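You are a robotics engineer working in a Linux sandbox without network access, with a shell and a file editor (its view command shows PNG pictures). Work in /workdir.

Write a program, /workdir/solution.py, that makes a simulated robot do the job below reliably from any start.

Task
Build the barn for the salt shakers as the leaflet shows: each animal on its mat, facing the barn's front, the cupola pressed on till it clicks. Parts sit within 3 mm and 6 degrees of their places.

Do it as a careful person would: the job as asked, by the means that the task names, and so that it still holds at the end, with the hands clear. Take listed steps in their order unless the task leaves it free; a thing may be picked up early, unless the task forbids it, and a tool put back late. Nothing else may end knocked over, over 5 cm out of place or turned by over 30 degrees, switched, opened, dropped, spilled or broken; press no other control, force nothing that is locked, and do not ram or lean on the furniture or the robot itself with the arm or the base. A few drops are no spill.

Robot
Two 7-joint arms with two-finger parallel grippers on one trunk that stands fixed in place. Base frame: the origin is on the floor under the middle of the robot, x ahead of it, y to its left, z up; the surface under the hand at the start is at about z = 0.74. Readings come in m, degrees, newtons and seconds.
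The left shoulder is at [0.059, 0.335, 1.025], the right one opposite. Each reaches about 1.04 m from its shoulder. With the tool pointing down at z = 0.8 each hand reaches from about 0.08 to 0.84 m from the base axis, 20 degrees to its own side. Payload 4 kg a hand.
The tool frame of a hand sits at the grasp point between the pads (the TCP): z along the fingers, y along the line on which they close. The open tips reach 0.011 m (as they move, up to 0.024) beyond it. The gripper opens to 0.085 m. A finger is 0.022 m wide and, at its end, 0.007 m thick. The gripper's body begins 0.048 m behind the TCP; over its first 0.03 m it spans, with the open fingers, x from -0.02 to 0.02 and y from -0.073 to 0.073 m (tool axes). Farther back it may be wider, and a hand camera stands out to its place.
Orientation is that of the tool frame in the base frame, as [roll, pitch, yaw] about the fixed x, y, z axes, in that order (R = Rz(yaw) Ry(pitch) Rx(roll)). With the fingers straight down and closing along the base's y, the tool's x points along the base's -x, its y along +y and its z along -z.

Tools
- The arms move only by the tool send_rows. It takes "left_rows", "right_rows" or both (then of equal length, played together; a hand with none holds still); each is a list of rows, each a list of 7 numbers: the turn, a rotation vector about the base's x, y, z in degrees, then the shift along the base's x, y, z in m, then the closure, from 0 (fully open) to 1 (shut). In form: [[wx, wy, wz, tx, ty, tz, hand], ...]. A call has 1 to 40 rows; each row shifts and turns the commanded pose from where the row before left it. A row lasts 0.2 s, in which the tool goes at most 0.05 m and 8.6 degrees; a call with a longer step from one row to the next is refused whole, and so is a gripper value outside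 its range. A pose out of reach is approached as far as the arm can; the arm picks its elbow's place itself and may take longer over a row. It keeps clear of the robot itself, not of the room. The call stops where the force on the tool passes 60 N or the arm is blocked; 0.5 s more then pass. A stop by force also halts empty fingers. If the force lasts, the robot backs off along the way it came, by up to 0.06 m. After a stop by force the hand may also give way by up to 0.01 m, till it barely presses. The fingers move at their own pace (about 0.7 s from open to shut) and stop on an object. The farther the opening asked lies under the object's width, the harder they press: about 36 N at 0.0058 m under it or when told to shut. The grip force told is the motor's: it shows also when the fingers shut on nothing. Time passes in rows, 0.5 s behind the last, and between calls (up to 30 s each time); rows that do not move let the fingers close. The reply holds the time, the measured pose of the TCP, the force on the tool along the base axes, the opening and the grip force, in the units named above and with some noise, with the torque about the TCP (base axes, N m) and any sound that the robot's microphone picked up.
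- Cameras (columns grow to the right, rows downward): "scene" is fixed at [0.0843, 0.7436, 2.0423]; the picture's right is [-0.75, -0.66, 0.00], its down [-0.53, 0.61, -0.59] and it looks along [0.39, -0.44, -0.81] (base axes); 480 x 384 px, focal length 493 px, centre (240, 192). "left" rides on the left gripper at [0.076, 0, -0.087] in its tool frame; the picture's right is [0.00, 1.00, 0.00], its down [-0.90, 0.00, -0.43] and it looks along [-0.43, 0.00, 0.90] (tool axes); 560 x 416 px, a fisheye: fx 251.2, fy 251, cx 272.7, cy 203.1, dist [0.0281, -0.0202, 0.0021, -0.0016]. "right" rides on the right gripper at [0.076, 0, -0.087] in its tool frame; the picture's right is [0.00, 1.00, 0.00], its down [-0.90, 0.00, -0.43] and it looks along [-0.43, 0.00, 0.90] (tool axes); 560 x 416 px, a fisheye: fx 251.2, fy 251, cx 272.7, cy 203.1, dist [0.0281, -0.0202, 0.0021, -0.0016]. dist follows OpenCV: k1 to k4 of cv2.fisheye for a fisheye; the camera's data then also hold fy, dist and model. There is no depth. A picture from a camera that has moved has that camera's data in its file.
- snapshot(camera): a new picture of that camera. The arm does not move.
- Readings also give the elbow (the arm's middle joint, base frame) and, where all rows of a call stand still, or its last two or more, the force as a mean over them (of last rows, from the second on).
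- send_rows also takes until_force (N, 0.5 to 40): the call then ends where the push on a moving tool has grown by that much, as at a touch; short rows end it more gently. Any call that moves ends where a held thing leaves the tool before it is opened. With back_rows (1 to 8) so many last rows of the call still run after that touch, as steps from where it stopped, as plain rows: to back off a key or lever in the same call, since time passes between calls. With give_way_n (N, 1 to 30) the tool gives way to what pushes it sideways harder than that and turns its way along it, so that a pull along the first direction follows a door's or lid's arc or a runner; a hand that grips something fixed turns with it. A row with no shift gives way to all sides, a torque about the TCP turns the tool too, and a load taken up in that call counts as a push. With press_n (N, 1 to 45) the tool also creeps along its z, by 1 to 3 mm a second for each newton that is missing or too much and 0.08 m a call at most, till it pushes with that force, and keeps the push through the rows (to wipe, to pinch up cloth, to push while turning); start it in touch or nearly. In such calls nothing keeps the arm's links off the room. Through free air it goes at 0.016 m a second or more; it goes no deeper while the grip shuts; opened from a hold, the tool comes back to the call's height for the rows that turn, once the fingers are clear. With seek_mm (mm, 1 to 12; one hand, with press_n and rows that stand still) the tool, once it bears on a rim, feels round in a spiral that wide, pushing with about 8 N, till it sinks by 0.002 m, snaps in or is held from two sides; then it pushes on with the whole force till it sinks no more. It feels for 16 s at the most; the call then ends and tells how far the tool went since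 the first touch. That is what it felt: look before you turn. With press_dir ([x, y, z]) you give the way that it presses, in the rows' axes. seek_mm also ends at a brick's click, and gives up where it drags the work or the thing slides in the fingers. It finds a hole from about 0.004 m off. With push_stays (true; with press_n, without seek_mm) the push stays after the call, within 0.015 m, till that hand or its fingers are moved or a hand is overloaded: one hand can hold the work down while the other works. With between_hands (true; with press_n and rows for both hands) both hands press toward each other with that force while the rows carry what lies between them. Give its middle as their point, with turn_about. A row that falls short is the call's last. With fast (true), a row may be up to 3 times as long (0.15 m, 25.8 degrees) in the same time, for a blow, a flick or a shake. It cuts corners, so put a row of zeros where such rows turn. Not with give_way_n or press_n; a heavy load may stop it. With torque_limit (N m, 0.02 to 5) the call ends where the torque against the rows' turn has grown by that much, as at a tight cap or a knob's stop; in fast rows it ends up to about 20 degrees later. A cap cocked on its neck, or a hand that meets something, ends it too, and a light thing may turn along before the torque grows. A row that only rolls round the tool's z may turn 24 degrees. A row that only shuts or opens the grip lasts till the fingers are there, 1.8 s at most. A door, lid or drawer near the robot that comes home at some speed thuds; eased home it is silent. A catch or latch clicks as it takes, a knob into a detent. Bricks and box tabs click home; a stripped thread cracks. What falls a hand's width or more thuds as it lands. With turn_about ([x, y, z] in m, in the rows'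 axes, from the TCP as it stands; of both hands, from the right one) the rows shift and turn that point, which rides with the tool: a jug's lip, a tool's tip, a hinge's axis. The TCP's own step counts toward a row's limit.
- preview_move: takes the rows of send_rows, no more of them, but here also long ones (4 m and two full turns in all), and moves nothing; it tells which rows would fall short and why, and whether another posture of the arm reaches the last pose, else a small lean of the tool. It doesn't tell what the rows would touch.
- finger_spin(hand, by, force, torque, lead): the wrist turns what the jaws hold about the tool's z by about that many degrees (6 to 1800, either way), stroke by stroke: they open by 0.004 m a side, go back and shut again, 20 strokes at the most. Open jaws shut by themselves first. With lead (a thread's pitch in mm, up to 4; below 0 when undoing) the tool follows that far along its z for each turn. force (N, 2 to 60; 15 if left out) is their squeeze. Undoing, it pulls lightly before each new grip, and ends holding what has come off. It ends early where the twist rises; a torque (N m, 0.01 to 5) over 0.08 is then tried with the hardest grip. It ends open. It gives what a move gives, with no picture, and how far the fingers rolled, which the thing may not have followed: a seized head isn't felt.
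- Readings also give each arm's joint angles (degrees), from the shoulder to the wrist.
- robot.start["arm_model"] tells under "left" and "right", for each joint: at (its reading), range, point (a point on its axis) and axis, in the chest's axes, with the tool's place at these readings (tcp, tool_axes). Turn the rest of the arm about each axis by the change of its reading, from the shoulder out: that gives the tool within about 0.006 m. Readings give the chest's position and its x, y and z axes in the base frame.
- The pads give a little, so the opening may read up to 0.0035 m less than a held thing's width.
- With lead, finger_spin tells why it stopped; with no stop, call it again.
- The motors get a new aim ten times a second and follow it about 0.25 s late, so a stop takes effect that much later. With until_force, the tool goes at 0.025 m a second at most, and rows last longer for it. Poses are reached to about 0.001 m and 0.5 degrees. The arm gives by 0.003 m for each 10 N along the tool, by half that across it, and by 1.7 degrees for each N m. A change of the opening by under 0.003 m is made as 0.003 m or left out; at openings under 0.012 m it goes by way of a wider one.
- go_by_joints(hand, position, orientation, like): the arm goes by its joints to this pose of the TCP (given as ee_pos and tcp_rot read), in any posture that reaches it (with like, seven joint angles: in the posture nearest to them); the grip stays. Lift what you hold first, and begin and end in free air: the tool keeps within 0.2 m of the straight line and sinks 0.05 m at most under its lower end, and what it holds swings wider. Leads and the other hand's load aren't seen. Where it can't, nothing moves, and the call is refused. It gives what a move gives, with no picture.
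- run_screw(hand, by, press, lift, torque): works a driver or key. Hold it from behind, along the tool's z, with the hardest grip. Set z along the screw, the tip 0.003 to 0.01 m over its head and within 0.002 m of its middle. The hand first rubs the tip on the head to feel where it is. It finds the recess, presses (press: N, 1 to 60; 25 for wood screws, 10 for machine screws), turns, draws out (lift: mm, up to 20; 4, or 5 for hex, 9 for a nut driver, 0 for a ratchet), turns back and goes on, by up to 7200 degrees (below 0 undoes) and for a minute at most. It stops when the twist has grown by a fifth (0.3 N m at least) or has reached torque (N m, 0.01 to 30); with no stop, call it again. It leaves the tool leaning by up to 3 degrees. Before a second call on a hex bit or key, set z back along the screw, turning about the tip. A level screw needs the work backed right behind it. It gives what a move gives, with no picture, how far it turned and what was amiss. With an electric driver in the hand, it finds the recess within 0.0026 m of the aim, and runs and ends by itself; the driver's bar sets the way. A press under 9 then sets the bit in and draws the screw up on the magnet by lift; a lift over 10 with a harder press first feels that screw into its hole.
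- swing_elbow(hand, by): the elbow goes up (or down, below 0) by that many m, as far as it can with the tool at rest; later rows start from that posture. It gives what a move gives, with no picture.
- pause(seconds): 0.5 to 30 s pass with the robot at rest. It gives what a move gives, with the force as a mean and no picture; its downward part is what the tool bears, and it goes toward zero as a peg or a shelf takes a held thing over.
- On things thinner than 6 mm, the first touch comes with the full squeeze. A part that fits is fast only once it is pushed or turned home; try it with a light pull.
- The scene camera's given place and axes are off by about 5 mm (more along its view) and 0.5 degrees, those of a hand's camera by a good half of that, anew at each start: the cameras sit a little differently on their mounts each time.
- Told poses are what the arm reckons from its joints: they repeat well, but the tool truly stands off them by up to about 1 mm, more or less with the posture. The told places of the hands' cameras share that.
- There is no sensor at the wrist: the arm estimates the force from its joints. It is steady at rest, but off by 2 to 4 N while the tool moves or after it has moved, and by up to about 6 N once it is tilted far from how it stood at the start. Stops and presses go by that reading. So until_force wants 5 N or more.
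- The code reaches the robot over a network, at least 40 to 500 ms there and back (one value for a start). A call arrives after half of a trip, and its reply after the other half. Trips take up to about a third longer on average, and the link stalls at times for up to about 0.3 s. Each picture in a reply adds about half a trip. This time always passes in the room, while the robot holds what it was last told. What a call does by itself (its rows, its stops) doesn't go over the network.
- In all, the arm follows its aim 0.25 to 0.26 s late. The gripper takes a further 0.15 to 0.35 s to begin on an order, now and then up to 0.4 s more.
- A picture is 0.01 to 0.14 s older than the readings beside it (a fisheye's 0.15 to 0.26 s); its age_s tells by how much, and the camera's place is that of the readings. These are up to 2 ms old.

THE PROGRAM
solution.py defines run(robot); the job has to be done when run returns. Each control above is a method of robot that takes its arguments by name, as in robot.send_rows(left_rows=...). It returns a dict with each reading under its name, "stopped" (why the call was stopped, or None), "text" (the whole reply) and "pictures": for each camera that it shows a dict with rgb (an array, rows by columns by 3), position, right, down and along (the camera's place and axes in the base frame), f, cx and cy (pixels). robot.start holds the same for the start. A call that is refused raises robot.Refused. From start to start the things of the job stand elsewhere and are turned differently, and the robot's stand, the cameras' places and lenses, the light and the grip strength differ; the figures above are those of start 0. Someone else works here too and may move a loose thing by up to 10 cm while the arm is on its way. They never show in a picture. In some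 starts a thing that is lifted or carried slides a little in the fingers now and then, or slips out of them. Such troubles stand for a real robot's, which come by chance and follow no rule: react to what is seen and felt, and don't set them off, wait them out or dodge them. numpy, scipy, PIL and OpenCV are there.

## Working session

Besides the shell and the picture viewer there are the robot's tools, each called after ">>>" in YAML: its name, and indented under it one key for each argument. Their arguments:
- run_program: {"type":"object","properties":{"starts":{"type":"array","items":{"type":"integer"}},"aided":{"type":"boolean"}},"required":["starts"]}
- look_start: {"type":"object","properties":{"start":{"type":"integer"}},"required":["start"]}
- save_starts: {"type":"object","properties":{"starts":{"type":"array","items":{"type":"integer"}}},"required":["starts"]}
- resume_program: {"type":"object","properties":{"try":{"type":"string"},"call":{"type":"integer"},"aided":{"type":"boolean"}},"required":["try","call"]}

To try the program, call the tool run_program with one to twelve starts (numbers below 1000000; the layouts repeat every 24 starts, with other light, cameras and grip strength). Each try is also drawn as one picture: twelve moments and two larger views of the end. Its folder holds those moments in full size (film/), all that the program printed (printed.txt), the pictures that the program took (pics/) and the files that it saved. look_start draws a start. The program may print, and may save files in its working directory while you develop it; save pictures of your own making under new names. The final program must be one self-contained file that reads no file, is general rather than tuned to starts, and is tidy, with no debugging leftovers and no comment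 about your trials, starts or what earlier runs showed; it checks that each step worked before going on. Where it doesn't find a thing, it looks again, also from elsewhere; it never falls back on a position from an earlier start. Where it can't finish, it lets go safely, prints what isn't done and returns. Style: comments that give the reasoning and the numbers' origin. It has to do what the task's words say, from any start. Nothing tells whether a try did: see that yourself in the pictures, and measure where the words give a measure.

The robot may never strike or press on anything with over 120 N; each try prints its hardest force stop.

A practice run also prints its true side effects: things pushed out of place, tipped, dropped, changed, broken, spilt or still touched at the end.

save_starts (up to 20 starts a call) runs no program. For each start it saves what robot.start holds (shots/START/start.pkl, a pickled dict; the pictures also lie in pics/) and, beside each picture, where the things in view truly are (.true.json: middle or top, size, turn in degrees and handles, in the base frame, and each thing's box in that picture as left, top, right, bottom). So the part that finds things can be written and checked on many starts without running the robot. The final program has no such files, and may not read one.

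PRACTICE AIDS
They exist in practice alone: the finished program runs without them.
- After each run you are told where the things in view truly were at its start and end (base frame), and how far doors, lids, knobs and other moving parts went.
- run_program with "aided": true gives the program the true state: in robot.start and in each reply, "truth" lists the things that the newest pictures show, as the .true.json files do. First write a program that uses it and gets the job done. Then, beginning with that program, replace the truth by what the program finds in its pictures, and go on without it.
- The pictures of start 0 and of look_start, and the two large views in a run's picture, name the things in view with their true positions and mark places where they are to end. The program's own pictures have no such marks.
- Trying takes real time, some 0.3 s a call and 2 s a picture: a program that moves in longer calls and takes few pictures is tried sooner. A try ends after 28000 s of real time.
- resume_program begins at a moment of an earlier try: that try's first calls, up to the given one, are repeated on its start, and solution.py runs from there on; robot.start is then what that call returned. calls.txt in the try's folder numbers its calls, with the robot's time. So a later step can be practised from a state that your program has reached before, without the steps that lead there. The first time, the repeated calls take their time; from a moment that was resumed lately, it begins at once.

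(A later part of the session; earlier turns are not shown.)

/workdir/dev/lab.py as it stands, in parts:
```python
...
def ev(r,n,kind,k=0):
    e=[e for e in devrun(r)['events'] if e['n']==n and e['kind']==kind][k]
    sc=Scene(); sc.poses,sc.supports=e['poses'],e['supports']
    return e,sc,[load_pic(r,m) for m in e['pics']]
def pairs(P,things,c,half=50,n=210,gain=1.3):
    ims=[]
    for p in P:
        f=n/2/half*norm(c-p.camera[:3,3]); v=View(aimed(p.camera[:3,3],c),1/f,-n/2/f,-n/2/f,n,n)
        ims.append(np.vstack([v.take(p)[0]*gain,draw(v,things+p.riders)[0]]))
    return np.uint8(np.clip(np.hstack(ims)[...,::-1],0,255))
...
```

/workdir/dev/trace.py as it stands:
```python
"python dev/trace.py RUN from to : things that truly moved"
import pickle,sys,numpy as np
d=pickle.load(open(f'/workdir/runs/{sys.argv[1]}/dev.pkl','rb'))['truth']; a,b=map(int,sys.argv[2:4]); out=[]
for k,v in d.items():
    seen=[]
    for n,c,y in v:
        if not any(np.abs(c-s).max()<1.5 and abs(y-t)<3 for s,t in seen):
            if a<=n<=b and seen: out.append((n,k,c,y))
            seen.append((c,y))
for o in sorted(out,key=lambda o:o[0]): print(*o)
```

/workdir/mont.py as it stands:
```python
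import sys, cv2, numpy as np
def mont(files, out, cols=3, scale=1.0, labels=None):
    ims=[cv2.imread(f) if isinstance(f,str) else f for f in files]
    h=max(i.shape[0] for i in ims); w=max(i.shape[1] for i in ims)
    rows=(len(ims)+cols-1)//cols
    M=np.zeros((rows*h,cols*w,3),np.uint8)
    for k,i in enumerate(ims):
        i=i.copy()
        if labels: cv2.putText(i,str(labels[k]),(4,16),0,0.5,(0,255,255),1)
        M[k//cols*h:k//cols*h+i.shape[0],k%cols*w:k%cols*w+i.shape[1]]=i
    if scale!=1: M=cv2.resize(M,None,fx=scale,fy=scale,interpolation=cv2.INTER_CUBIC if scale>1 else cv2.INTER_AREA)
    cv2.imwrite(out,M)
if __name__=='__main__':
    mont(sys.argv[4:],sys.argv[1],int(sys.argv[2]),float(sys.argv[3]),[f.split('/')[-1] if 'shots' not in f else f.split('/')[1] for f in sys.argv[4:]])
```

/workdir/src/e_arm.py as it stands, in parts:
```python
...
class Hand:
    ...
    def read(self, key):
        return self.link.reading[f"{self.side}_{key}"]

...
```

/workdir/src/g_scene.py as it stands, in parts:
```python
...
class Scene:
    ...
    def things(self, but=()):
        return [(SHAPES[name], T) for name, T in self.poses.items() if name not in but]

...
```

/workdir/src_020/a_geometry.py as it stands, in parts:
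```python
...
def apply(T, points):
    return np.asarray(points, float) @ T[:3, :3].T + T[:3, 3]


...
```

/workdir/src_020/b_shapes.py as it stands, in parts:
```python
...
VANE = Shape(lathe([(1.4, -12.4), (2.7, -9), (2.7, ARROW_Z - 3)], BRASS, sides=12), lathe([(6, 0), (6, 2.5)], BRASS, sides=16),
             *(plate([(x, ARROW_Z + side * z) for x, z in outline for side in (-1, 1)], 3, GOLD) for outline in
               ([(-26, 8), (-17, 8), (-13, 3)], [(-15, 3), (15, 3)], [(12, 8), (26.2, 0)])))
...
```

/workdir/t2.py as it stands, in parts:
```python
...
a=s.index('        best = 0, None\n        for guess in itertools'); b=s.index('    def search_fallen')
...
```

>>> run_program:
  starts: [60,45,53,44,50,4,33,35]
  aided: true

```text
start 60: the program ran to its end; ended at 262 s after 87 calls; force stops 0; side effects: none; picture: runs/021_start60/film.png
truly, at the start (base frame, m): barn base middle [0.776, 0.067, 0.75], turned -5.0 degrees; back wall middle [0.706, 0.394, 0.796], turned -90.0 degrees; end wall middle [0.606, 0.449, 0.8], turned -90.0 degrees; end wall middle [0.606, 0.339, 0.8], turned -90.0 degrees; stall divider middle [0.556, 0.449, 0.776], turned -90.0 degrees; stall divider middle [0.556, 0.339, 0.776], turned -90.0 degrees; stall gate middle [0.506, 0.492, 0.765], turned -90.0 degrees; stall gate middle [0.506, 0.394, 0.765], turned -90.0 degrees; stall gate middle [0.506, 0.296, 0.765], turned -90.0 degrees; barn gable middle [0.656, 0.394, 0.805], turned -90.0 degrees; loft rail middle [0.456, 0.394, 0.762], turned -90.0 degrees; loft floor middle [0.533, -0.24, 0.76], turned -91.0 degrees; barn roof middle [0.787, -0.188, 0.819], turned 76.0 degrees; weather vane middle [0.409, 0.298, 0.745], turned -151.0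 degrees; farm cow shaker middle [0.549, -0.011, 0.77], turned 74.0 degrees; farm pig shaker middle [0.452, 0.078, 0.759], turned 119.0 degrees
truly, at the end (base frame, m): barn base middle [0.776, 0.067, 0.75], turned -5.0 degrees; back wall middle [0.706, 0.394, 0.796], turned -90.0 degrees; end wall middle [0.606, 0.449, 0.8], turned -90.0 degrees; end wall middle [0.606, 0.339, 0.8], turned -90.0 degrees; stall divider middle [0.556, 0.449, 0.776], turned -90.0 degrees; stall divider middle [0.556, 0.339, 0.776], turned -90.0 degrees; stall gate middle [0.506, 0.492, 0.765], turned -90.0 degrees; stall gate middle [0.506, 0.394, 0.765], turned -90.0 degrees; stall gate middle [0.506, 0.296, 0.765], turned -90.0 degrees; barn gable middle [0.656, 0.394, 0.805], turned -90.0 degrees; loft rail middle [0.456, 0.394, 0.762], turned -90.0 degrees; loft floor middle [0.533, -0.24, 0.76], turned -91.0 degrees; barn roof middle [0.787, -0.188, 0.819], turned 76.0 degrees; weather vane middle [0.582, 0.275, 0.764], turned -120.0 degrees; farm cow shaker middle [0.549, -0.011, 0.77], turned 74.0 degrees; farm pig shaker middle [0.452, 0.078, 0.759], turned 119.0 degrees
Setback with the shove: there is less room for the fingers at the vane than there seemed to be.
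Setback with the shove: the vane has shifted in the fingers.
calls 87 t 261 cpu 86

start 45: the program ran to its end; ended at 333 s after 114 calls; force stops 0; side effects: none; picture: runs/021_start45/film.png
truly, at the start (base frame, m): barn base middle [0.621, -0.02, 0.75], turned -13.0 degrees; back wall middle [0.554, 0.332, 0.796], turned -92.0 degrees; end wall middle [0.456, 0.39, 0.8], turned -92.0 degrees; end wall middle [0.453, 0.28, 0.8], turned -92.0 degrees; stall divider middle [0.406, 0.391, 0.776], turned -92.0 degrees; stall divider middle [0.403, 0.281, 0.776], turned -92.0 degrees; stall gate middle [0.357, 0.436, 0.765], turned -92.0 degrees; stall gate middle [0.354, 0.338, 0.765], turned -92.0 degrees; stall gate middle [0.352, 0.24, 0.765], turned -92.0 degrees; barn gable middle [0.504, 0.334, 0.805], turned -92.0 degrees; loft rail middle [0.304, 0.339, 0.762], turned -92.0 degrees; loft floor middle [0.451, -0.39, 0.76], turned -91.0 degrees; barn roof middle [0.644, -0.357, 0.819], turned 81.0 degrees; weather vane middle [0.321, 0.028, 0.745], turned 72.0 degrees; farm cow shaker middle [0.443, 0.153, 0.77], turned -34.0 degrees; farm pig shaker middle [0.394, 0.074, 0.759], turned 7.0 degrees
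truly, at the end (base frame, m): barn base middle [0.621, -0.02, 0.75], turned -13.0 degrees; back wall middle [0.554, 0.332, 0.796], turned -92.0 degrees; end wall middle [0.456, 0.39, 0.8], turned -92.0 degrees; end wall middle [0.453, 0.28, 0.8], turned -92.0 degrees; stall divider middle [0.406, 0.392, 0.776], turned -92.0 degrees; stall divider middle [0.403, 0.282, 0.776], turned -92.0 degrees; stall gate middle [0.357, 0.436, 0.765], turned -92.0 degrees; stall gate middle [0.354, 0.338, 0.765], turned -92.0 degrees; stall gate middle [0.352, 0.24, 0.765], turned -92.0 degrees; barn gable middle [0.504, 0.334, 0.805], turned -92.0 degrees; loft rail middle [0.304, 0.339, 0.762], turned -92.0 degrees; loft floor middle [0.451, -0.39, 0.76], turned -91.0 degrees; barn roof middle [0.644, -0.357, 0.819], turned 81.0 degrees; weather vane middle [0.425, 0.217, 0.767], turned -92.0 degrees; farm cow shaker middle [0.443, 0.153, 0.77], turned -34.0 degrees; farm pig shaker middle [0.394, 0.074, 0.759], turned 7.0 degrees
Setback with the shove: the vane has shifted in the fingers.
Setback with the shove: the vane is not to be seen where it was put.
calls 114 t 333 cpu 113

start 53: the program ran to its end; ended at 200 s after 59 calls; force stops 0; side effects: none; picture: runs/021_start53/film.png
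truly, at the start (base frame, m): barn base middle [0.848, 0.023, 0.75], turned 34.0 degrees; back wall middle [0.744, 0.342, 0.796], turned -85.0 degrees; end wall middle [0.639, 0.388, 0.8], turned -85.0 degrees; end wall middle [0.649, 0.278, 0.8], turned -85.0 degrees; stall divider middle [0.59, 0.384, 0.776], turned -85.0 degrees; stall divider middle [0.599, 0.274, 0.776], turned -85.0 degrees; stall gate middle [0.536, 0.422, 0.765], turned -85.0 degrees; stall gate middle [0.545, 0.324, 0.765], turned -85.0 degrees; stall gate middle [0.553, 0.227, 0.765], turned -85.0 degrees; barn gable middle [0.694, 0.338, 0.805], turned -85.0 degrees; loft rail middle [0.495, 0.32, 0.762], turned -85.0 degrees; loft floor middle [0.608, -0.249, 0.76], turned -88.0 degrees; barn roof middle [0.785, -0.312, 0.819], turned 60.0 degrees; weather vane middle [0.569, 0.525, 0.745], turned -28.0 degrees; farm cow shaker middle [0.61, -0.012, 0.77], turned -94.0 degrees; farm pig shaker middle [0.506, 0.013, 0.759], turned -133.0 degrees
truly, at the end (base frame, m): barn base middle [0.848, 0.023, 0.75], turned 34.0 degrees; back wall middle [0.744, 0.342, 0.796], turned -85.0 degrees; end wall middle [0.639, 0.388, 0.8], turned -85.0 degrees; end wall middle [0.649, 0.278, 0.8], turned -85.0 degrees; stall divider middle [0.59, 0.384, 0.776], turned -85.0 degrees; stall divider middle [0.599, 0.274, 0.776], turned -85.0 degrees; stall gate middle [0.536, 0.422, 0.765], turned -85.0 degrees; stall gate middle [0.545, 0.324, 0.765], turned -85.0 degrees; stall gate middle [0.553, 0.227, 0.765], turned -85.0 degrees; barn gable middle [0.694, 0.338, 0.805], turned -85.0 degrees; loft rail middle [0.495, 0.32, 0.762], turned -85.0 degrees; loft floor middle [0.608, -0.249, 0.76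], turned -88.0 degrees; barn roof middle [0.785, -0.312, 0.819], turned 60.0 degrees; weather vane middle [0.631, 0.213, 0.764], turned -115.0 degrees; farm cow shaker middle [0.61, -0.012, 0.77], turned -94.0 degrees; farm pig shaker middle [0.506, 0.013, 0.759], turned -133.0 degrees
calls 59 t 198 cpu 77

start 44: the program ran to its end; ended at 250 s after 79 calls; force stops 0; side effects: none; picture: runs/021_start44/film.png
truly, at the start (base frame, m): barn base middle [0.703, -0.052, 0.75], turned -1.0 degrees; back wall middle [0.66, 0.273, 0.796], turned -99.0 degrees; end wall middle [0.571, 0.344, 0.8], turned -99.0 degrees; end wall middle [0.553, 0.235, 0.8], turned -99.0 degrees; stall divider middle [0.521, 0.352, 0.776], turned -99.0 degrees; stall divider middle [0.503, 0.243, 0.776], turned -99.0 degrees; stall gate middle [0.479, 0.402, 0.765], turned -99.0 degrees; stall gate middle [0.463, 0.306, 0.765], turned -99.0 degrees; stall gate middle [0.447, 0.209, 0.765], turned -99.0 degrees; barn gable middle [0.611, 0.281, 0.805], turned -99.0 degrees; loft rail middle [0.414, 0.314, 0.762], turned -99.0 degrees; loft floor middle [0.554, -0.293, 0.76], turned -98.0 degrees; barn roof middle [0.779, -0.387, 0.819], turned -67.0 degrees; weather vane middle [0.734, 0.085, 0.745], turned -42.0 degrees; farm cow shaker middle [0.504, -0.008, 0.77], turned -94.0 degrees; farm pig shaker middle [0.464, 0.093, 0.759], turned -77.0 degrees
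truly, at the end (base frame, m): barn base middle [0.703, -0.052, 0.75], turned -1.0 degrees; back wall middle [0.66, 0.273, 0.796], turned -99.0 degrees; end wall middle [0.571, 0.344, 0.8], turned -99.0 degrees; end wall middle [0.553, 0.235, 0.8], turned -99.0 degrees; stall divider middle [0.521, 0.352, 0.776], turned -99.0 degrees; stall divider middle [0.503, 0.243, 0.776], turned -99.0 degrees; stall gate middle [0.479, 0.402, 0.765], turned -99.0 degrees; stall gate middle [0.463, 0.306, 0.765], turned -99.0 degrees; stall gate middle [0.447, 0.209, 0.765], turned -99.0 degrees; barn gable middle [0.611, 0.281, 0.805], turned -99.0 degrees; loft rail middle [0.414, 0.314, 0.762], turned -99.0 degrees; loft floor middle [0.554, -0.293, 0.76], turned -98.0 degrees; barn roof middle [0.779, -0.387, 0.819], turned -67.0 degrees; weather vane middle [0.518, 0.176, 0.764], turned -99.0 degrees; farm cow shaker middle [0.504, -0.008, 0.77], turned -94.0 degrees; farm pig shaker middle [0.464, 0.093, 0.759], turned -77.0 degrees
calls 79 t 249 cpu 80

start 50: the program ran to its end; ended at 196 s after 59 calls; force stops 0; side effects: none; picture: runs/021_start50/film.png
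truly, at the start (base frame, m): barn base middle [0.797, -0.108, 0.75], turned -37.0 degrees; back wall middle [0.677, 0.271, 0.796], turned -91.0 degrees; end wall middle [0.578, 0.328, 0.8], turned -91.0 degrees; end wall middle [0.575, 0.218, 0.8], turned -91.0 degrees; stall divider middle [0.528, 0.329, 0.776], turned -91.0 degrees; stall divider middle [0.525, 0.219, 0.776], turned -91.0 degrees; stall gate middle [0.479, 0.373, 0.765], turned -91.0 degrees; stall gate middle [0.477, 0.275, 0.765], turned -91.0 degrees; stall gate middle [0.474, 0.177, 0.765], turned -91.0 degrees; barn gable middle [0.627, 0.272, 0.805], turned -91.0 degrees; loft rail middle [0.427, 0.277, 0.762], turned -91.0 degrees; loft floor middle [0.551, -0.373, 0.76], turned -91.0 degrees; barn roof middle [0.843, -0.346, 0.819], turned 161.0 degrees; farm cow shaker middle [0.514, -0.091, 0.77], turned 156.0 degrees; farm pig shaker middle [0.521, -0.011, 0.759], turned -59.0 degrees; farm rabbit shaker middle [0.432, -0.37, 0.776], turned -49.0 degrees
truly, at the end (base frame, m): barn base middle [0.797, -0.108, 0.75], turned -37.0 degrees; back wall middle [0.677, 0.271, 0.796], turned -91.0 degrees; end wall middle [0.578, 0.328, 0.8], turned -91.0 degrees; end wall middle [0.575, 0.218, 0.8], turned -91.0 degrees; stall divider middle [0.528, 0.329, 0.776], turned -91.0 degrees; stall divider middle [0.525, 0.219, 0.776], turned -91.0 degrees; stall gate middle [0.479, 0.373, 0.765], turned -91.0 degrees; stall gate middle [0.477, 0.275, 0.765], turned -91.0 degrees; stall gate middle [0.474, 0.177, 0.765], turned -91.0 degrees; barn gable middle [0.627, 0.272, 0.805], turned -91.0 degrees; loft rail middle [0.427, 0.277, 0.762], turned -91.0 degrees; loft floor middle [0.551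, -0.373, 0.76], turned -91.0 degrees; barn roof middle [0.843, -0.346, 0.819], turned 161.0 degrees; weather vane middle [0.549, 0.154, 0.764], turned -91.0 degrees; farm cow shaker middle [0.514, -0.091, 0.77], turned 156.0 degrees; farm pig shaker middle [0.521, -0.011, 0.759], turned -59.0 degrees
calls 59 t 195 cpu 77

start 4: the program ran to its end; ended at 250 s after 78 calls; force stops 0; side effects: none; picture: runs/021_start4/film.png
truly, at the start (base frame, m): barn base middle [0.872, -0.087, 0.75], turned 127.0 degrees; back wall middle [0.714, 0.297, 0.796], turned -78.0 degrees; end wall middle [0.604, 0.329, 0.8], turned -78.0 degrees; end wall middle [0.628, 0.222, 0.8], turned -78.0 degrees; stall divider middle [0.555, 0.319, 0.776], turned -78.0 degrees; stall divider middle [0.579, 0.211, 0.776], turned -78.0 degrees; stall gate middle [0.497, 0.35, 0.765], turned -78.0 degrees; stall gate middle [0.518, 0.254, 0.765], turned -78.0 degrees; stall gate middle [0.539, 0.159, 0.765], turned -78.0 degrees; barn gable middle [0.665, 0.286, 0.805], turned -78.0 degrees; loft rail middle [0.469, 0.244, 0.762], turned -78.0 degrees; loft floor middle [0.631, -0.381, 0.76], turned -97.0 degrees; barn roof middle [0.82, -0.408, 0.819], turned -77.0 degrees; weather vane middle [0.616, -0.151, 0.745], turned -103.0 degrees; farm cow shaker middle [0.591, 0.041, 0.77], turned -113.0 degrees; farm pig shaker middle [0.47, -0.052, 0.759], turned 43.0 degrees
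truly, at the end (base frame, m): barn base middle [0.872, -0.087, 0.75], turned 127.0 degrees; back wall middle [0.714, 0.297, 0.796], turned -78.0 degrees; end wall middle [0.604, 0.329, 0.8], turned -78.0 degrees; end wall middle [0.628, 0.222, 0.8], turned -78.0 degrees; stall divider middle [0.555, 0.319, 0.776], turned -78.0 degrees; stall divider middle [0.579, 0.211, 0.776], turned -78.0 degrees; stall gate middle [0.497, 0.35, 0.765], turned -78.0 degrees; stall gate middle [0.518, 0.254, 0.765], turned -78.0 degrees; stall gate middle [0.539, 0.159, 0.765], turned -78.0 degrees; barn gable middle [0.665, 0.286, 0.805], turned -78.0 degrees; loft rail middle [0.47, 0.244, 0.762], turned -78.0 degrees; weather vane middle [0.617, 0.153, 0.764], turned -77.0 degrees; farm cow shaker middle [0.591, 0.041, 0.77], turned -113.0 degrees; farm pig shaker middle [0.47, -0.052, 0.759], turned 43.0 degrees; farm owl shaker middle [0.632, -0.062, 0.774], turned -86.0 degrees; parts holder middle [0.592, 0.27, 0.748], turned -78.0 degrees
calls 78 t 249 cpu 81

start 33: the program ran to its end; ended at 231 s after 77 calls; force stops 0; side effects: none; picture: runs/021_start33/film.png
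truly, at the start (base frame, m): barn base middle [0.73, -0.06, 0.75], turned -179.0 degrees; back wall middle [0.781, 0.347, 0.796], turned -108.0 degrees; end wall middle [0.703, 0.43, 0.8], turned -108.0 degrees; end wall middle [0.669, 0.325, 0.8], turned -108.0 degrees; stall divider middle [0.656, 0.446, 0.776], turned -108.0 degrees; stall divider middle [0.622, 0.341, 0.776], turned -108.0 degrees; stall gate middle [0.621, 0.502, 0.765], turned -108.0 degrees; stall gate middle [0.591, 0.409, 0.765], turned -108.0 degrees; stall gate middle [0.561, 0.315, 0.765], turned -108.0 degrees; barn gable middle [0.734, 0.362, 0.805], turned -108.0 degrees; loft rail middle [0.543, 0.424, 0.762], turned -108.0 degrees; loft floor middle [0.597, -0.323, 0.76], turned -90.0 degrees; barn roof middle [0.783, -0.39, 0.819], turned 85.0 degrees; weather vane middle [0.72, 0.121, 0.745], turned -104.0 degrees; farm cow shaker middle [0.645, 0.088, 0.77], turned -120.0 degrees; farm pig shaker middle [0.563, 0.047, 0.759], turned -68.0 degrees
truly, at the end (base frame, m): barn base middle [0.73, -0.06, 0.75], turned -179.0 degrees; back wall middle [0.781, 0.347, 0.796], turned -108.0 degrees; end wall middle [0.703, 0.43, 0.8], turned -108.0 degrees; end wall middle [0.669, 0.325, 0.8], turned -108.0 degrees; stall divider middle [0.656, 0.446, 0.776], turned -108.0 degrees; stall divider middle [0.622, 0.341, 0.776], turned -108.0 degrees; stall gate middle [0.621, 0.502, 0.765], turned -108.0 degrees; stall gate middle [0.591, 0.409, 0.765], turned -108.0 degrees; stall gate middle [0.561, 0.315, 0.765], turned -108.0 degrees; barn gable middle [0.734, 0.362, 0.805], turned -108.0 degrees; loft rail middle [0.543, 0.424, 0.762], turned -108.0 degrees; weather vane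 middle [0.627, 0.272, 0.764], turned -108.0 degrees; farm cow shaker middle [0.645, 0.088, 0.77], turned -120.0 degrees; farm pig shaker middle [0.563, 0.047, 0.759], turned -68.0 degrees; parts holder middle [0.662, 0.385, 0.748], turned -108.0 degrees; barn leaflet middle [0.995, 0.401, 0.873], turned -87.0 degrees
calls 77 t 230 cpu 81

start 35: the program ran to its end; ended at 183 s after 60 calls; force stops 0; side effects: none; picture: runs/021_start35/film.png
truly, at the start (base frame, m): barn base middle [0.667, -0.066, 0.75], turned 3.0 degrees; back wall middle [0.662, 0.3, 0.796], turned -88.0 degrees; end wall middle [0.561, 0.353, 0.8], turned -88.0 degrees; end wall middle [0.564, 0.243, 0.8], turned -88.0 degrees; stall divider middle [0.511, 0.351, 0.776], turned -88.0 degrees; stall divider middle [0.514, 0.241, 0.776], turned -88.0 degrees; stall gate middle [0.46, 0.393, 0.765], turned -88.0 degrees; stall gate middle [0.462, 0.295, 0.765], turned -88.0 degrees; stall gate middle [0.465, 0.197, 0.765], turned -88.0 degrees; barn gable middle [0.612, 0.299, 0.805], turned -88.0 degrees; loft rail middle [0.412, 0.293, 0.762], turned -88.0 degrees; loft floor middle [0.5, -0.377, 0.76], turned -92.0 degrees; barn roof middle [0.671, -0.283, 0.819], turned -105.0 degrees; weather vane middle [0.339, 0.371, 0.745], turned 24.0 degrees; farm cow shaker middle [0.431, -0.01, 0.77], turned -116.0 degrees; farm pig shaker middle [0.525, 0.066, 0.759], turned -61.0 degrees
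truly, at the end (base frame, m): barn base middle [0.667, -0.066, 0.75], turned 3.0 degrees; back wall middle [0.662, 0.3, 0.796], turned -88.0 degrees; end wall middle [0.561, 0.353, 0.8], turned -88.0 degrees; end wall middle [0.564, 0.243, 0.8], turned -88.0 degrees; stall divider middle [0.511, 0.351, 0.776], turned -88.0 degrees; stall divider middle [0.514, 0.241, 0.776], turned -88.0 degrees; stall gate middle [0.46, 0.393, 0.765], turned -88.0 degrees; stall gate middle [0.462, 0.295, 0.765], turned -88.0 degrees; stall gate middle [0.465, 0.197, 0.765], turned -88.0 degrees; barn gable middle [0.612, 0.299, 0.805], turned -88.0 degrees; loft rail middle [0.412, 0.293, 0.762], turned -88.0 degrees; loft floor middle [0.5, -0.377, 0.76], turned -92.0 degrees; barn roof middle [0.671, -0.283, 0.819], turned -105.0 degrees; weather vane middle [0.541, 0.177, 0.764], turned -88.0 degrees; farm cow shaker middle [0.431, -0.01, 0.77], turned -116.0 degrees; farm pig shaker middle [0.525, 0.066, 0.759], turned -61.0 degrees
calls 60 t 183 cpu 78
```

```bash
cd /workdir; for s in 60 45; do echo "#### $s"; grep -v "   \. " runs/021_start$s/log.txt | grep -v "shows\|search .*(\[" | sed -n '12,$p' | cut -c1-175; done; for s in 53 44 50 4 33 35; do echo "## $s"; grep -v "   \. " runs/021_start$s/log.txt | grep "GRIP\|measure\|lower\|shove\|in rack"| cut -c1-175; done; grep -A3 "go_by" runs/021_start35/log.txt | tail -8 | cut -c1-170
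```

```text
#### 60
  45  154.4 refit vane True p0.84 moved [ 0.8 -0.2 -1.1  0.1] at [ 414.8  244.   746.2 -154.7]
  45  154.4 GRIP vane left tip [ 0.  -5.6 -6.7] w 12.0 lean 8 open 19 margin 3.2
  48  159.8 refit vane True p0.68 moved [-0.5  0.   0.1  0. ] at [ 415.2  244.3  746.2 -154.9]
  60  188.2 measure vane views [59, 60] p0.67 shift [-1.1  2.  -1.4  0.7  0.7 -0.1] rel 
  60  188.2 !!!!! RECOVER shove the vane has shifted in the fingers
  67  211.5 measure vane views [66, 67] p0.63 shift [ 0.   0.3 -0.3  0.5  0.2  0.2] rel 
  67  211.5 GRIP vane right tip [-19.    0.   13.7] w 3.0 lean 51 open 23 margin 5.2
  80  249.5 refit rack True p0.79 moved [-2.2 -0.1  0.   0.4] at [579.8 395.  756.  -89.5]
  80  249.5 measure vane views [80, 79] p0.69 shift [-0.5  0.1  1.6 -0.6  1.   0. ] rel [-211.   186.2 -251.3    0.4    1.3 -115.3]
  82  256.7 lower True above 1.4
  83  256.7 refit rack True p0.80 moved [ 0.  -0.   0.  -0.2] at [579.8 394.9 756.  -89.7]
  87  261.2 refit rack True p0.78 moved [-0.1 -0.2  0.   0.1] at [579.6 395.  756.  -89.6]
  87  261.2 measure vane views [87, 86] p0.82 shift [ 0.3 -0.3 -0.7  0.1  0.3  0.1] rel [-210.6  188.1 -278.3    0.5    0.3 -114.7]
  87  261.2 vane in rack [118.    0.8   0.7   0.1   0.5 -29.7]
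#### 45
  63  199.8 GRIP vane left tip [15.2  0.  13.8] w 3.0 lean 64 open 13 margin 4.1
  76  239.5 refit rack True p0.85 moved [-0.1 -0.5  0.   0.1] at [430.3 336.1 756.  -91.6]
  76  239.5 measure vane views [76, 75] p0.48 shift [-1.3 -0.4 -6.  -0.2 -0.4  0.1] rel [-246.3  182.7 -258.7   -0.3   -0.4  -78.3]
  79  243.2 refit rack True p0.85 moved [-0.1  0.   0.  -0. ] at [430.3 336.2 756.  -91.6]
  79  243.2 measure vane views [79, 78] p0.46 shift [ 0.1 -0.2  0.  -0.9 -0.6 -0.2] rel [-246.3  180.9 -253.6   -1.4    0.2  -78.5]
  81  249.2 lower False above 14.2
  86  259.0 refit rack True p0.86 moved [-0. -0.  0. -0.] at [430.3 336.3 756.  -91.6]
  86  259.0 measure vane views [86, 85] p0.50 shift [-1.6 -0.3  1.1 -0.2  1.4  0.6] rel [-246.4  183.3 -251.7    0.6    1.5  -77.9]
  88  265.4 lower False above 14.3
  93  275.1 refit rack True p0.86 moved [0.1 0.1 0.  0. ] at [430.4 336.2 756.  -91.6]
  93  275.1 measure vane views [93, 92] p0.60 shift [-1.9 -0.1  1.7  0.1  2.5  0.5] rel [-246.4  183.  -251.3    1.4    2.1  -77.7]
  96  287.0 lower True above -13.2
  97  287.0 refit rack True p0.82 moved [-0.2 -0.2  0.   0.2] at [430.2 336.3 756.  -91.4]
 103  297.9 refit rack True p0.84 moved [ 0.   0.   0.  -0.2] at [430.2 336.3 756.  -91.6]
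 103  297.9 measure vane views [103, 102] p0.43 shift [-0.2 -0.3  0.2  0.2  0.6 -1.9] rel [-245.6  175.  -291.4    0.9    2.1  -79.8]
 103  297.9 !! recover the vane is not to be seen where it was put
 103  297.9 !!!!! RECOVER shove the vane is not to be seen where it was put
 114  333.0 vane in rack [111.2  -0.5   7.4   1.8  56.   -1.3]
## 53
  24  100.7 shove False
  26  110.6 GRIP vane left tip [ 0.  -5.6 -6.7] w 12.0 lean 8 open 32 margin 8.0
  39  143.1 measure vane views [38, 39] p0.71 shift [-0.2 -0.7  1.6 -0.6 -0.5 -0.4] rel 
  39  143.1 GRIP vane right tip [-1.3  0.   8.2] w 5.4 lean 46 open 25 margin 5.1
  52  184.7 measure vane views [52, 51] p0.80 shift [-0.3  0.8  0.5 -0.3  0.7  0.9] rel [ -72.4  272.8 -252.3    0.4    0.7 -148. ]
  54  192.8 lower True above 1.0
  59  198.2 measure vane views [59, 58] p0.81 shift [ 0.  -0.3 -0.1 -0.   0.4 -0.1] rel [ -71.8  274.5 -278.     0.2    0.7 -149.1]
  59  198.2 vane in rack [118.3   0.6   1.   -0.3   0.4 -30.2]
## 44
  39  139.0 shove True
  42  155.5 GRIP vane left tip [ 0.  -6.3 -4.4] w 12.0 lean 0 open 26 margin 7.3
  55  185.9 measure vane views [54, 55] p0.67 shift [-2.2  0.4 -0.4  1.6  1.6 -4.4] rel 
  55  185.9 GRIP vane right tip [0. 0. 8.] w 5.4 lean 55 open 25 margin 6.0
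  69  230.3 measure vane views [69, 68] p0.67 shift [-0.6 -0.1  0.1  0.3  1.7 -1.1] rel [-189.2  220.7 -252.2    1.8    0.7  -99.4]
  71  237.4 lower True above 0.4
  79  249.3 measure vane views [79, 78] p0.87 shift [ 0.3 -0.5  0.   0.4  0.3  0.4] rel [-189.   220.1 -278.6    0.9   -0.1  -97.8]
  79  249.3 vane in rack [118.4   0.5   0.4   0.6   0.5   0.6]
## 50
  22   92.1 shove False
  24  103.8 GRIP vane left tip [ 0.  -6.3 -4.4] w 12.0 lean 0 open 26 margin 7.3
  38  140.0 measure vane views [37, 38] p0.72 shift [ 0.2  0.5 -0.2 -0.1  1.7 -0.1] rel 
  38  140.0 GRIP vane right tip [0. 0. 8.] w 5.4 lean 50 open 25 margin 4.6
  52  183.2 measure vane views [52, 51] p0.66 shift [-0.1 -0.   1.1  0.3 -0.7 -0.8] rel [-355.5   55.4 -252.    -0.2   -0.9  -55.7]
  54  190.1 lower True above 0.5
  59  194.8 measure vane views [59, 58] p0.83 shift [-0.4  0.  -0.1 -0.3  0.4  0.5] rel [-355.5   56.2 -278.6   -0.1    0.3  -54.2]
  59  194.8 vane in rack [118.5  -0.    0.4  -0.2   0.2   0.3]
## 4
  44  156.6 shove True
  47  174.1 GRIP vane right tip [ 0.  -5.6 -6.7] w 12.0 lean 8 open 32 margin 8.0
  59  198.0 measure vane views [58, 59] p0.69 shift [ 1.4  0.9  0.8 -0.6 -0.5 -0.9] rel 
  59  198.0 GRIP vane left tip [0. 0. 8.] w 5.4 lean 46 open 25 margin 6.3
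  71  235.0 measure vane views [71, 70] p0.58 shift [-0.1 -0.2  0.6 -0.4  0.   0.6] rel [ 345.9   54.  -252.3    0.1   -0.9  156.1]
  73  242.9 lower True above 1.4
  78  248.8 measure vane views [78, 77] p0.80 shift [ 0.2  0.  -0.6  0.3  0.5 -0. ] rel [ 345.7   53.8 -278.3   -0.8    0.3  155.6]
  78  248.8 vane in rack [119.3   0.1   0.7   0.1   0.6   0.3]
## 33
  40  137.2 shove True
  42  149.2 GRIP vane right tip [ 0.  -2.3 13.7] w 52.2 lean 10 open 72 margin 8.0
  57  179.6 measure vane views [56, 57] p0.44 shift [-0.6 -0.1 -0.3  0.8  0.4 -0.6] rel 
  57  179.6 GRIP vane left tip [0. 0. 8.] w 5.4 lean 45 open 25 margin 6.9
  70  217.6 measure vane views [70, 69] p0.63 shift [-0.4 -0.7  0.3  0.8  0.6 -0.5] rel [  99.1 -338.4 -253.1    0.3    1.2   70.2]
  72  224.8 lower True above 1.2
  77  230.1 measure vane views [77, 76] p0.80 shift [ 0.4 -0.1 -0.5 -0.1  0.3  1. ] rel [  98.4 -338.1 -278.3    0.     0.6   71.6]
  77  230.1 vane in rack [118.7   1.    0.7   0.3   0.4   0.5]
## 35
  23   90.0 shove False
  25   97.8 GRIP vane left tip [ 0.  -5.6 -6.7] w 12.0 lean 8 open 32 margin 8.0
  38  124.9 measure vane views [37, 38] p0.67 shift [-0.3  1.2  0.8 -0.9 -0.1 -0.4] rel 
  38  124.9 GRIP vane right tip [0. 0. 8.] w 5.4 lean 45 open 25 margin 6.1
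  52  170.0 measure vane views [52, 51] p0.71 shift [-1.   0.1 -1.1  0.9  1.2 -0.2] rel [-112.5  246.5 -254.7    1.6    0.3  -92.2]
  55  178.3 lower True above 0.7
  60  182.8 measure vane views [60, 59] p0.81 shift [-0.1 -0.2 -0.   0.3  0.8  0.2] rel [-111.5  247.2 -278.4    0.6    0.3  -91.7]
  60  182.8 vane in rack [118.5  -0.4   0.6   0.2   0.6   0.3]
   7   20.3    . l 14  [ 661.3  330.8 1120.3] F [-0.9  0.5 -0.3] w85.1 q [ -2  48  -6  20   4 112  89] 
   9   24.2    . l 16  [ 520.7  120.8 1040.3] F [-1.   1.2 -1.1] w85.1 q [  8  30 -28  70  14  83 145] 
--
  22   84.4    . r go_by_joints  [ 370.4 -490.2 1109.8] F [-2.   0.   2.2] w85.1 q [ 85 -26  83  92  25  91  28] 
  23   90.0    . r go_by_joints  [ 369.3 -489.8 1109.9] F [-1.4 -0.4  1.2] w85.1 q [-21   4   7  90   0  85  58] 
  23   90.0 shove False
  23   90.0 plan vane ('3.5', 'left', array([391.8, -74.7, 823. ])) cpu 2
  23   90.0 plan vane ('3.5', 'left', array([391.8, -74.7, 823. ])) cpu 1
```

```bash
cd /workdir && grep -v "   \. " runs/021_start45/log.txt | grep -v "shows" | sed -n '13,32p' | cut -c1-175; awk '$1>=63 && $1<=98' runs/021_start45/log.txt | grep "   \. " | cut -c1-200; grep -v "   \. " runs/021_start60/log.txt | sed -n '13,30p' | cut -c1-175
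```

```text
  25   95.0 refit vane True p0.84 moved [-1.1 -0.2 -1.   0. ] at [313.7  30.6 746.2  72.3]
  40  135.0 search vane ([],) p0.75 (array([315.1,   2.7, 746.2,  71. ]), array([ 0. ,  1. , -0.2])) cpu 2
  40  135.0 shove True
  40  135.0 plan vane ('2.2', 'right', array([ 537., -159.,  823.])) cpu 2
  40  135.0 plan vane ('2.2', 'right', array([ 537., -159.,  823.])) cpu 1
  40  135.0 plan vane ('2.2', 'right', array([ 537., -159.,  823.])) cpu 1
  43  151.1 refit vane True p0.80 moved [ 0.1 -0.  -0.2  0. ] at [315.    2.9 746.2  70.8]
  43  151.1 GRIP vane right tip [ 0.  -5.6 -6.7] w 12.0 lean 8 open 32 margin 8.0
  46  156.2 refit vane True p0.82 moved [-0.1  0.   0.2  0. ] at [315.1   2.8 746.2  70.8]
  57  180.0 measure vane views [56, 57] p0.54 shift [ -0.2 -16.6  -5.9  -0.9   0.3   0. ] rel 
  57  180.0 !!!!! RECOVER shove the vane has shifted in the fingers
  63  199.8 measure vane views [62, 63] p0.65 shift [ 0.1 -5.  -3.1 -1.5  0.3  0.4] rel 
  63  199.8 GRIP vane left tip [15.2  0.  13.8] w 3.0 lean 64 open 13 margin 4.1
  76  239.5 refit rack True p0.85 moved [-0.1 -0.5  0.   0.1] at [430.3 336.1 756.  -91.6]
  76  239.5 measure vane views [76, 75] p0.48 shift [-1.3 -0.4 -6.  -0.2 -0.4  0.1] rel [-246.3  182.7 -258.7   -0.3   -0.4  -78.3]
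  79  243.2 refit rack True p0.85 moved [-0.1  0.   0.  -0. ] at [430.3 336.2 756.  -91.6]
  79  243.2 measure vane views [79, 78] p0.46 shift [ 0.1 -0.2  0.  -0.9 -0.6 -0.2] rel [-246.3  180.9 -253.6   -1.4    0.2  -78.5]
  81  249.2 lower False above 14.2
  86  259.0 refit rack True p0.86 moved [-0. -0.  0. -0.] at [430.3 336.3 756.  -91.6]
  86  259.0 measure vane views [86, 85] p0.50 shift [-1.6 -0.3  1.1 -0.2  1.4  0.6] rel [-246.4  183.3 -251.7    0.6    1.5  -77.9]
  64  202.4    . l 4  [522.9 -61.1 865.9] F [-1.2 -0.6  3.3] w13.2 q [  12   52   -3  101  -89   59 -120] 
  65  206.0    . l 15 {'until_force': 7} [ 523.7 -122.4  835.5] F [-2.4  4.2  5.1] w13.9 q [  18   57   -4   96  -95   55 -119] 
  66  207.6    . l 1  [ 524.4 -121.6  835.1] F [-2.1  5.5  5. ] w7.9 q [  18   58   -4   96  -95   55 -119] 
  67  209.0    . r 1  [ 534.6 -176.   855.4] F [ 0.2 -2.8  1.1] w31.9 q [-29  50 -53  97  18  44  52] 
  68  211.9    . r 12  [ 534.6 -206.2  917.8] F [ 0.5  0.8 -0.2] w31.9 q [-34  45 -58  93  15  54  55] 
  69  215.5    . r 15  [ 369.6 -490.2 1110.8] F [1.  0.7 0.9] w85.2 q [-71   9 -51  88   7  86  50] 
  70  224.1    . l 40  [452.6 109.7 920.6] F [-1.4  0.9  0. ] w2.9 q [ 23  24  -4 101  -6  51  -5] 
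  71  227.7    . l 15  [426.  196.4 920. ] F [-2.7  0.1 -0.8] w2.9 q [ 20  25 -14 103  21  62  47] 
  72  229.0    . l 4  [424.9 197.9 920.9] F [-2.4  0.4 -0.9] w2.9 q [ 20  24 -14 103  21  62  47] 
  73  233.8    . l 21 {'until_force': 7} [424.3 198.3 821.4] F [-3.   1.7 -0.2] w2.9 q [ 23  34 -11 110  26  47  40] 
  74  239.5    . r 23  [599.7  88.9 898.9] F [ 1.1 -1.4  2.1] w85.2 q [ 11  67 -52  41  17  78  28] 
  77  243.2    . l 6  [424.4 196.2 826.6] F [-1.8  2.6 -2.6] w2.9 q [ 23  34 -11 109  26  48  40] 
  80  247.5    . l 5  [424.3 196.3 827. ] F [-1.6  2.2 -1.6] w2.9 q [ 24  34 -10 110  27  48  38] 
  81  249.2    . l 12 {'until_force': 8} [424.6 195.9 815.1] F [-2.7  2.2  0. ] w2.9 q [ 24  35 -10 110  28  46  37] stopped in row 6 (left hand): the force on the tool changed by as much as was asked
  82  251.0    . l 6  [423.9 196.4 826.5] F [-1.9  1.3 -0.2] w2.9 q [ 24  34 -10 110  27  48  38] 
  83  254.2    . l 13  [424.1 196.6 927. ] F [-2.4  1.6 -1.9] w2.9 q [ 21  24 -14 103  22  63  46] 
  84  259.0    . l 21 {'until_force': 7} [424.3 196.4 827.1] F [-3.   0.1 -0.2] w2.9 q [ 24  34 -11 110  28  48  38] 
  87  263.4    . l 6  [423.7 195.7 826.9] F [-2.1  0.7 -1.4] w2.9 q [ 23  33 -11 111  27  46  39] 
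  88  265.4    . l 12 {'until_force': 8} [424.7 195.  814.7] F [-3.3  1.7 -1.9] w2.9 q [ 23  35 -11 112  28  44  38] stopped in row 7 (left hand): the force on the tool changed by as much as was asked
  89  267.1    . l 6  [423.7 195.7 825.7] F [-2.7  1.4 -2.2] w2.9 q [ 22  34 -11 111  27  46  39] 
  90  270.3    . l 13  [423.8 195.9 926.3] F [-1.8  1.5 -1.8] w2.9 q [ 20  24 -15 104  21  62  47] 
  91  275.1    . l 21 {'until_force': 7} [424.1 195.4 826.4] F [-2.2  0.5 -0.2] w2.9 q [ 22  34 -12 110  27  47  39] 
  94  279.8    . l 8  [423.8 195.8 826.1] F [-1.8  0.2 -1.1] w2.9 q [ 20  32 -13 112  27  44  41] 
  95  281.7    . l 12 {'until_force': 8} [424.5 194.7 813.1] F [-2.4  0.6 -1. ] w2.9 q [ 21  34 -12 113  28  42  40] stopped in row 7 (left hand): the force on the tool changed by as much as was asked
  96  287.0    . l 15 {'press_n': 12, 'seek_mm': 3} [423.6 187.9 786.4] F [-3.  -0.8  1.9] w2.9 q [ 24  38 -10 111  29  41  36] the left tool went since the first touch: [-0.0015, -0.0057, -0.026] | s
  98  288.6    . l 1  [423.7 188.  786.4] F [-2.6 -0.2  0. ] w12.7 q [ 23  38 -10 111  29  41  37] 
  26   97.7 refit vane True p0.83 moved [0.7 0.  0.1 0.1] at [ 413.3  290.5  746.2 -150.1]
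  39  129.2 shows right gate True p0.77
  39  129.2 shows rail True p0.81
  39  129.2 search vane ([],) p0.85 (array([ 414.9,  244.7,  746.2, -154.6]), array([ 0. ,  1. , -0.2])) cpu 2
  39  129.2 shows right gate True p0.77
  39  129.2 shows rail True p0.81
  39  129.2 shove True
  39  129.2 plan vane ('4.8', 'right', array([456.3, 170.3, 822.6])) cpu 2
  39  129.2 plan vane ('4.8', 'right', array([456.3, 170.3, 822.6])) cpu 1
  39  129.2 plan vane ('4.8', 'right', array([456.3, 170.3, 822.6])) cpu 1
  41  139.4 refit vane True p0.62 moved [-0.4  0.1  0.6 -0.1] at [ 415.   245.4  746.2 -153.9]
  41  139.4 !! take there is less room for the fingers at the vane than there seemed to be
  41  139.4 !!!!! RECOVER shove there is less room for the fingers at the vane than there seemed to be
  43  147.1 plan vane ('6.2', 'left', array([700.3, -57.8, 835.1])) cpu 1
  43  147.1 plan vane ('6.2', 'left', array([700.3, -57.8, 835.1])) cpu 1
  43  147.1 plan vane ('6.2', 'left', array([700.3, -57.8, 835.1])) cpu 1
  45  154.4 refit vane True p0.84 moved [ 0.8 -0.2 -1.1  0.1] at [ 414.8  244.   746.2 -154.7]
  45  154.4 GRIP vane left tip [ 0.  -5.6 -6.7] w 12.0 lean 8 open 19 margin 3.2
```

```bash
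cd /workdir && cat > t.py <<'EOF'
exec(open('dev/lab.py').read())
ims=[]
for n in (57,63,79,93):
    e,sc,P=ev('021_start45',n,'measure'); T=e['T']
    ims.append(pairs(P,sc.things()+[(VANE,T)],apply(T,(0,0,8)),45,220))
cv2.imwrite('v/a.png',np.vstack([np.hstack(ims[:2]),np.hstack(ims[2:])]))
EOF
python t.py; awk '$1>=26 && $1<=31' runs/021_start45/log.txt | grep "   \. " | cut -c1-220;  awk '$1>=27 && $1<=32' runs/021_start60/log.txt | grep "   \. " | cut -c1-220; python dev/trace.py 021_start45 45 65 2>&1 | cut -c1-150 | tail
```

```text
  26   96.5    . l 4  [324.6  53.9 835.4] F [-0.8  1.3  0.6] w0.0 q [ 31  30 -21 115  18  38  27] 
  27  102.3    . l 26 {'until_force': 7} [324.   54.5 764. ] F [-1.7  1.2  3.7] w0.0 q [ 35  38 -15 118  23  26  22] 
  28  103.0    . l 1  [323.8  54.5 764.8] F [-1.9  0.1  0.1] w0.0 q [ 35  38 -16 118  23  26  22] 
  29  105.8    . l 11 {'until_force': 10} [323.9  14.4 764.6] F [-1.1  1.4  0.7] w0.0 q [ 39  40 -16 113  22  30  20] 
  30  106.6    . l 1  [324.1  18.2 764.7] F [-1.   0.5  1.2] w0.0 q [ 39  40 -16 113  22  30  20] 
  31  109.5    . l 12  [324.1  17.9 834.9] F [-1.5  0.7 -0.4] w0.0 q [ 35  32 -21 110  17  41  24] 
  27   99.4    . l 4  [405.3 335.5 835.7] F [0.8 0.7 0.4] w0.0 q [  0  24   2 123  -1  33   2] 
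  28  105.2    . l 26 {'until_force': 7} [405.6 336.  764. ] F [0.8 0.4 2.1] w0.0 q [  0  35   1 126  -2  19   3] 
  29  106.0    . l 1  [405.1 335.9 764.7] F [0.5 0.6 0.3] w0.0 q [  0  35   1 126  -2  19   3] 
  30  109.9    . l 31 {'until_force': 10} [405.4 279.5 765.9] F [1.1 1.6 1.2] w0.0 q [ 10  35   2 125  -4  20  -4] stopped in row 16 (left hand): the force on the tool changed by as much as was asked; the commanded pose 
  31  110.7    . l 1  [405.1 283.6 764.7] F [1.2 0.3 0.3] w0.0 q [  9  35   2 125  -4  20  -4] 
  32  113.8    . l 12  [405.  284.4 834.3] F [-0.2  0.4 -1. ] w0.0 q [ 10  25   3 122  -2  33  -5] 
52 weather vane [323.   1. 761.] 70.0
53 weather vane [ 536. -148.  870.] -180.0
54 weather vane [ 536. -148.  819.] -180.0
60 weather vane [ 537. -153.  834.] 165.0
65 weather vane [ 537. -155.  833.] 165.0
```

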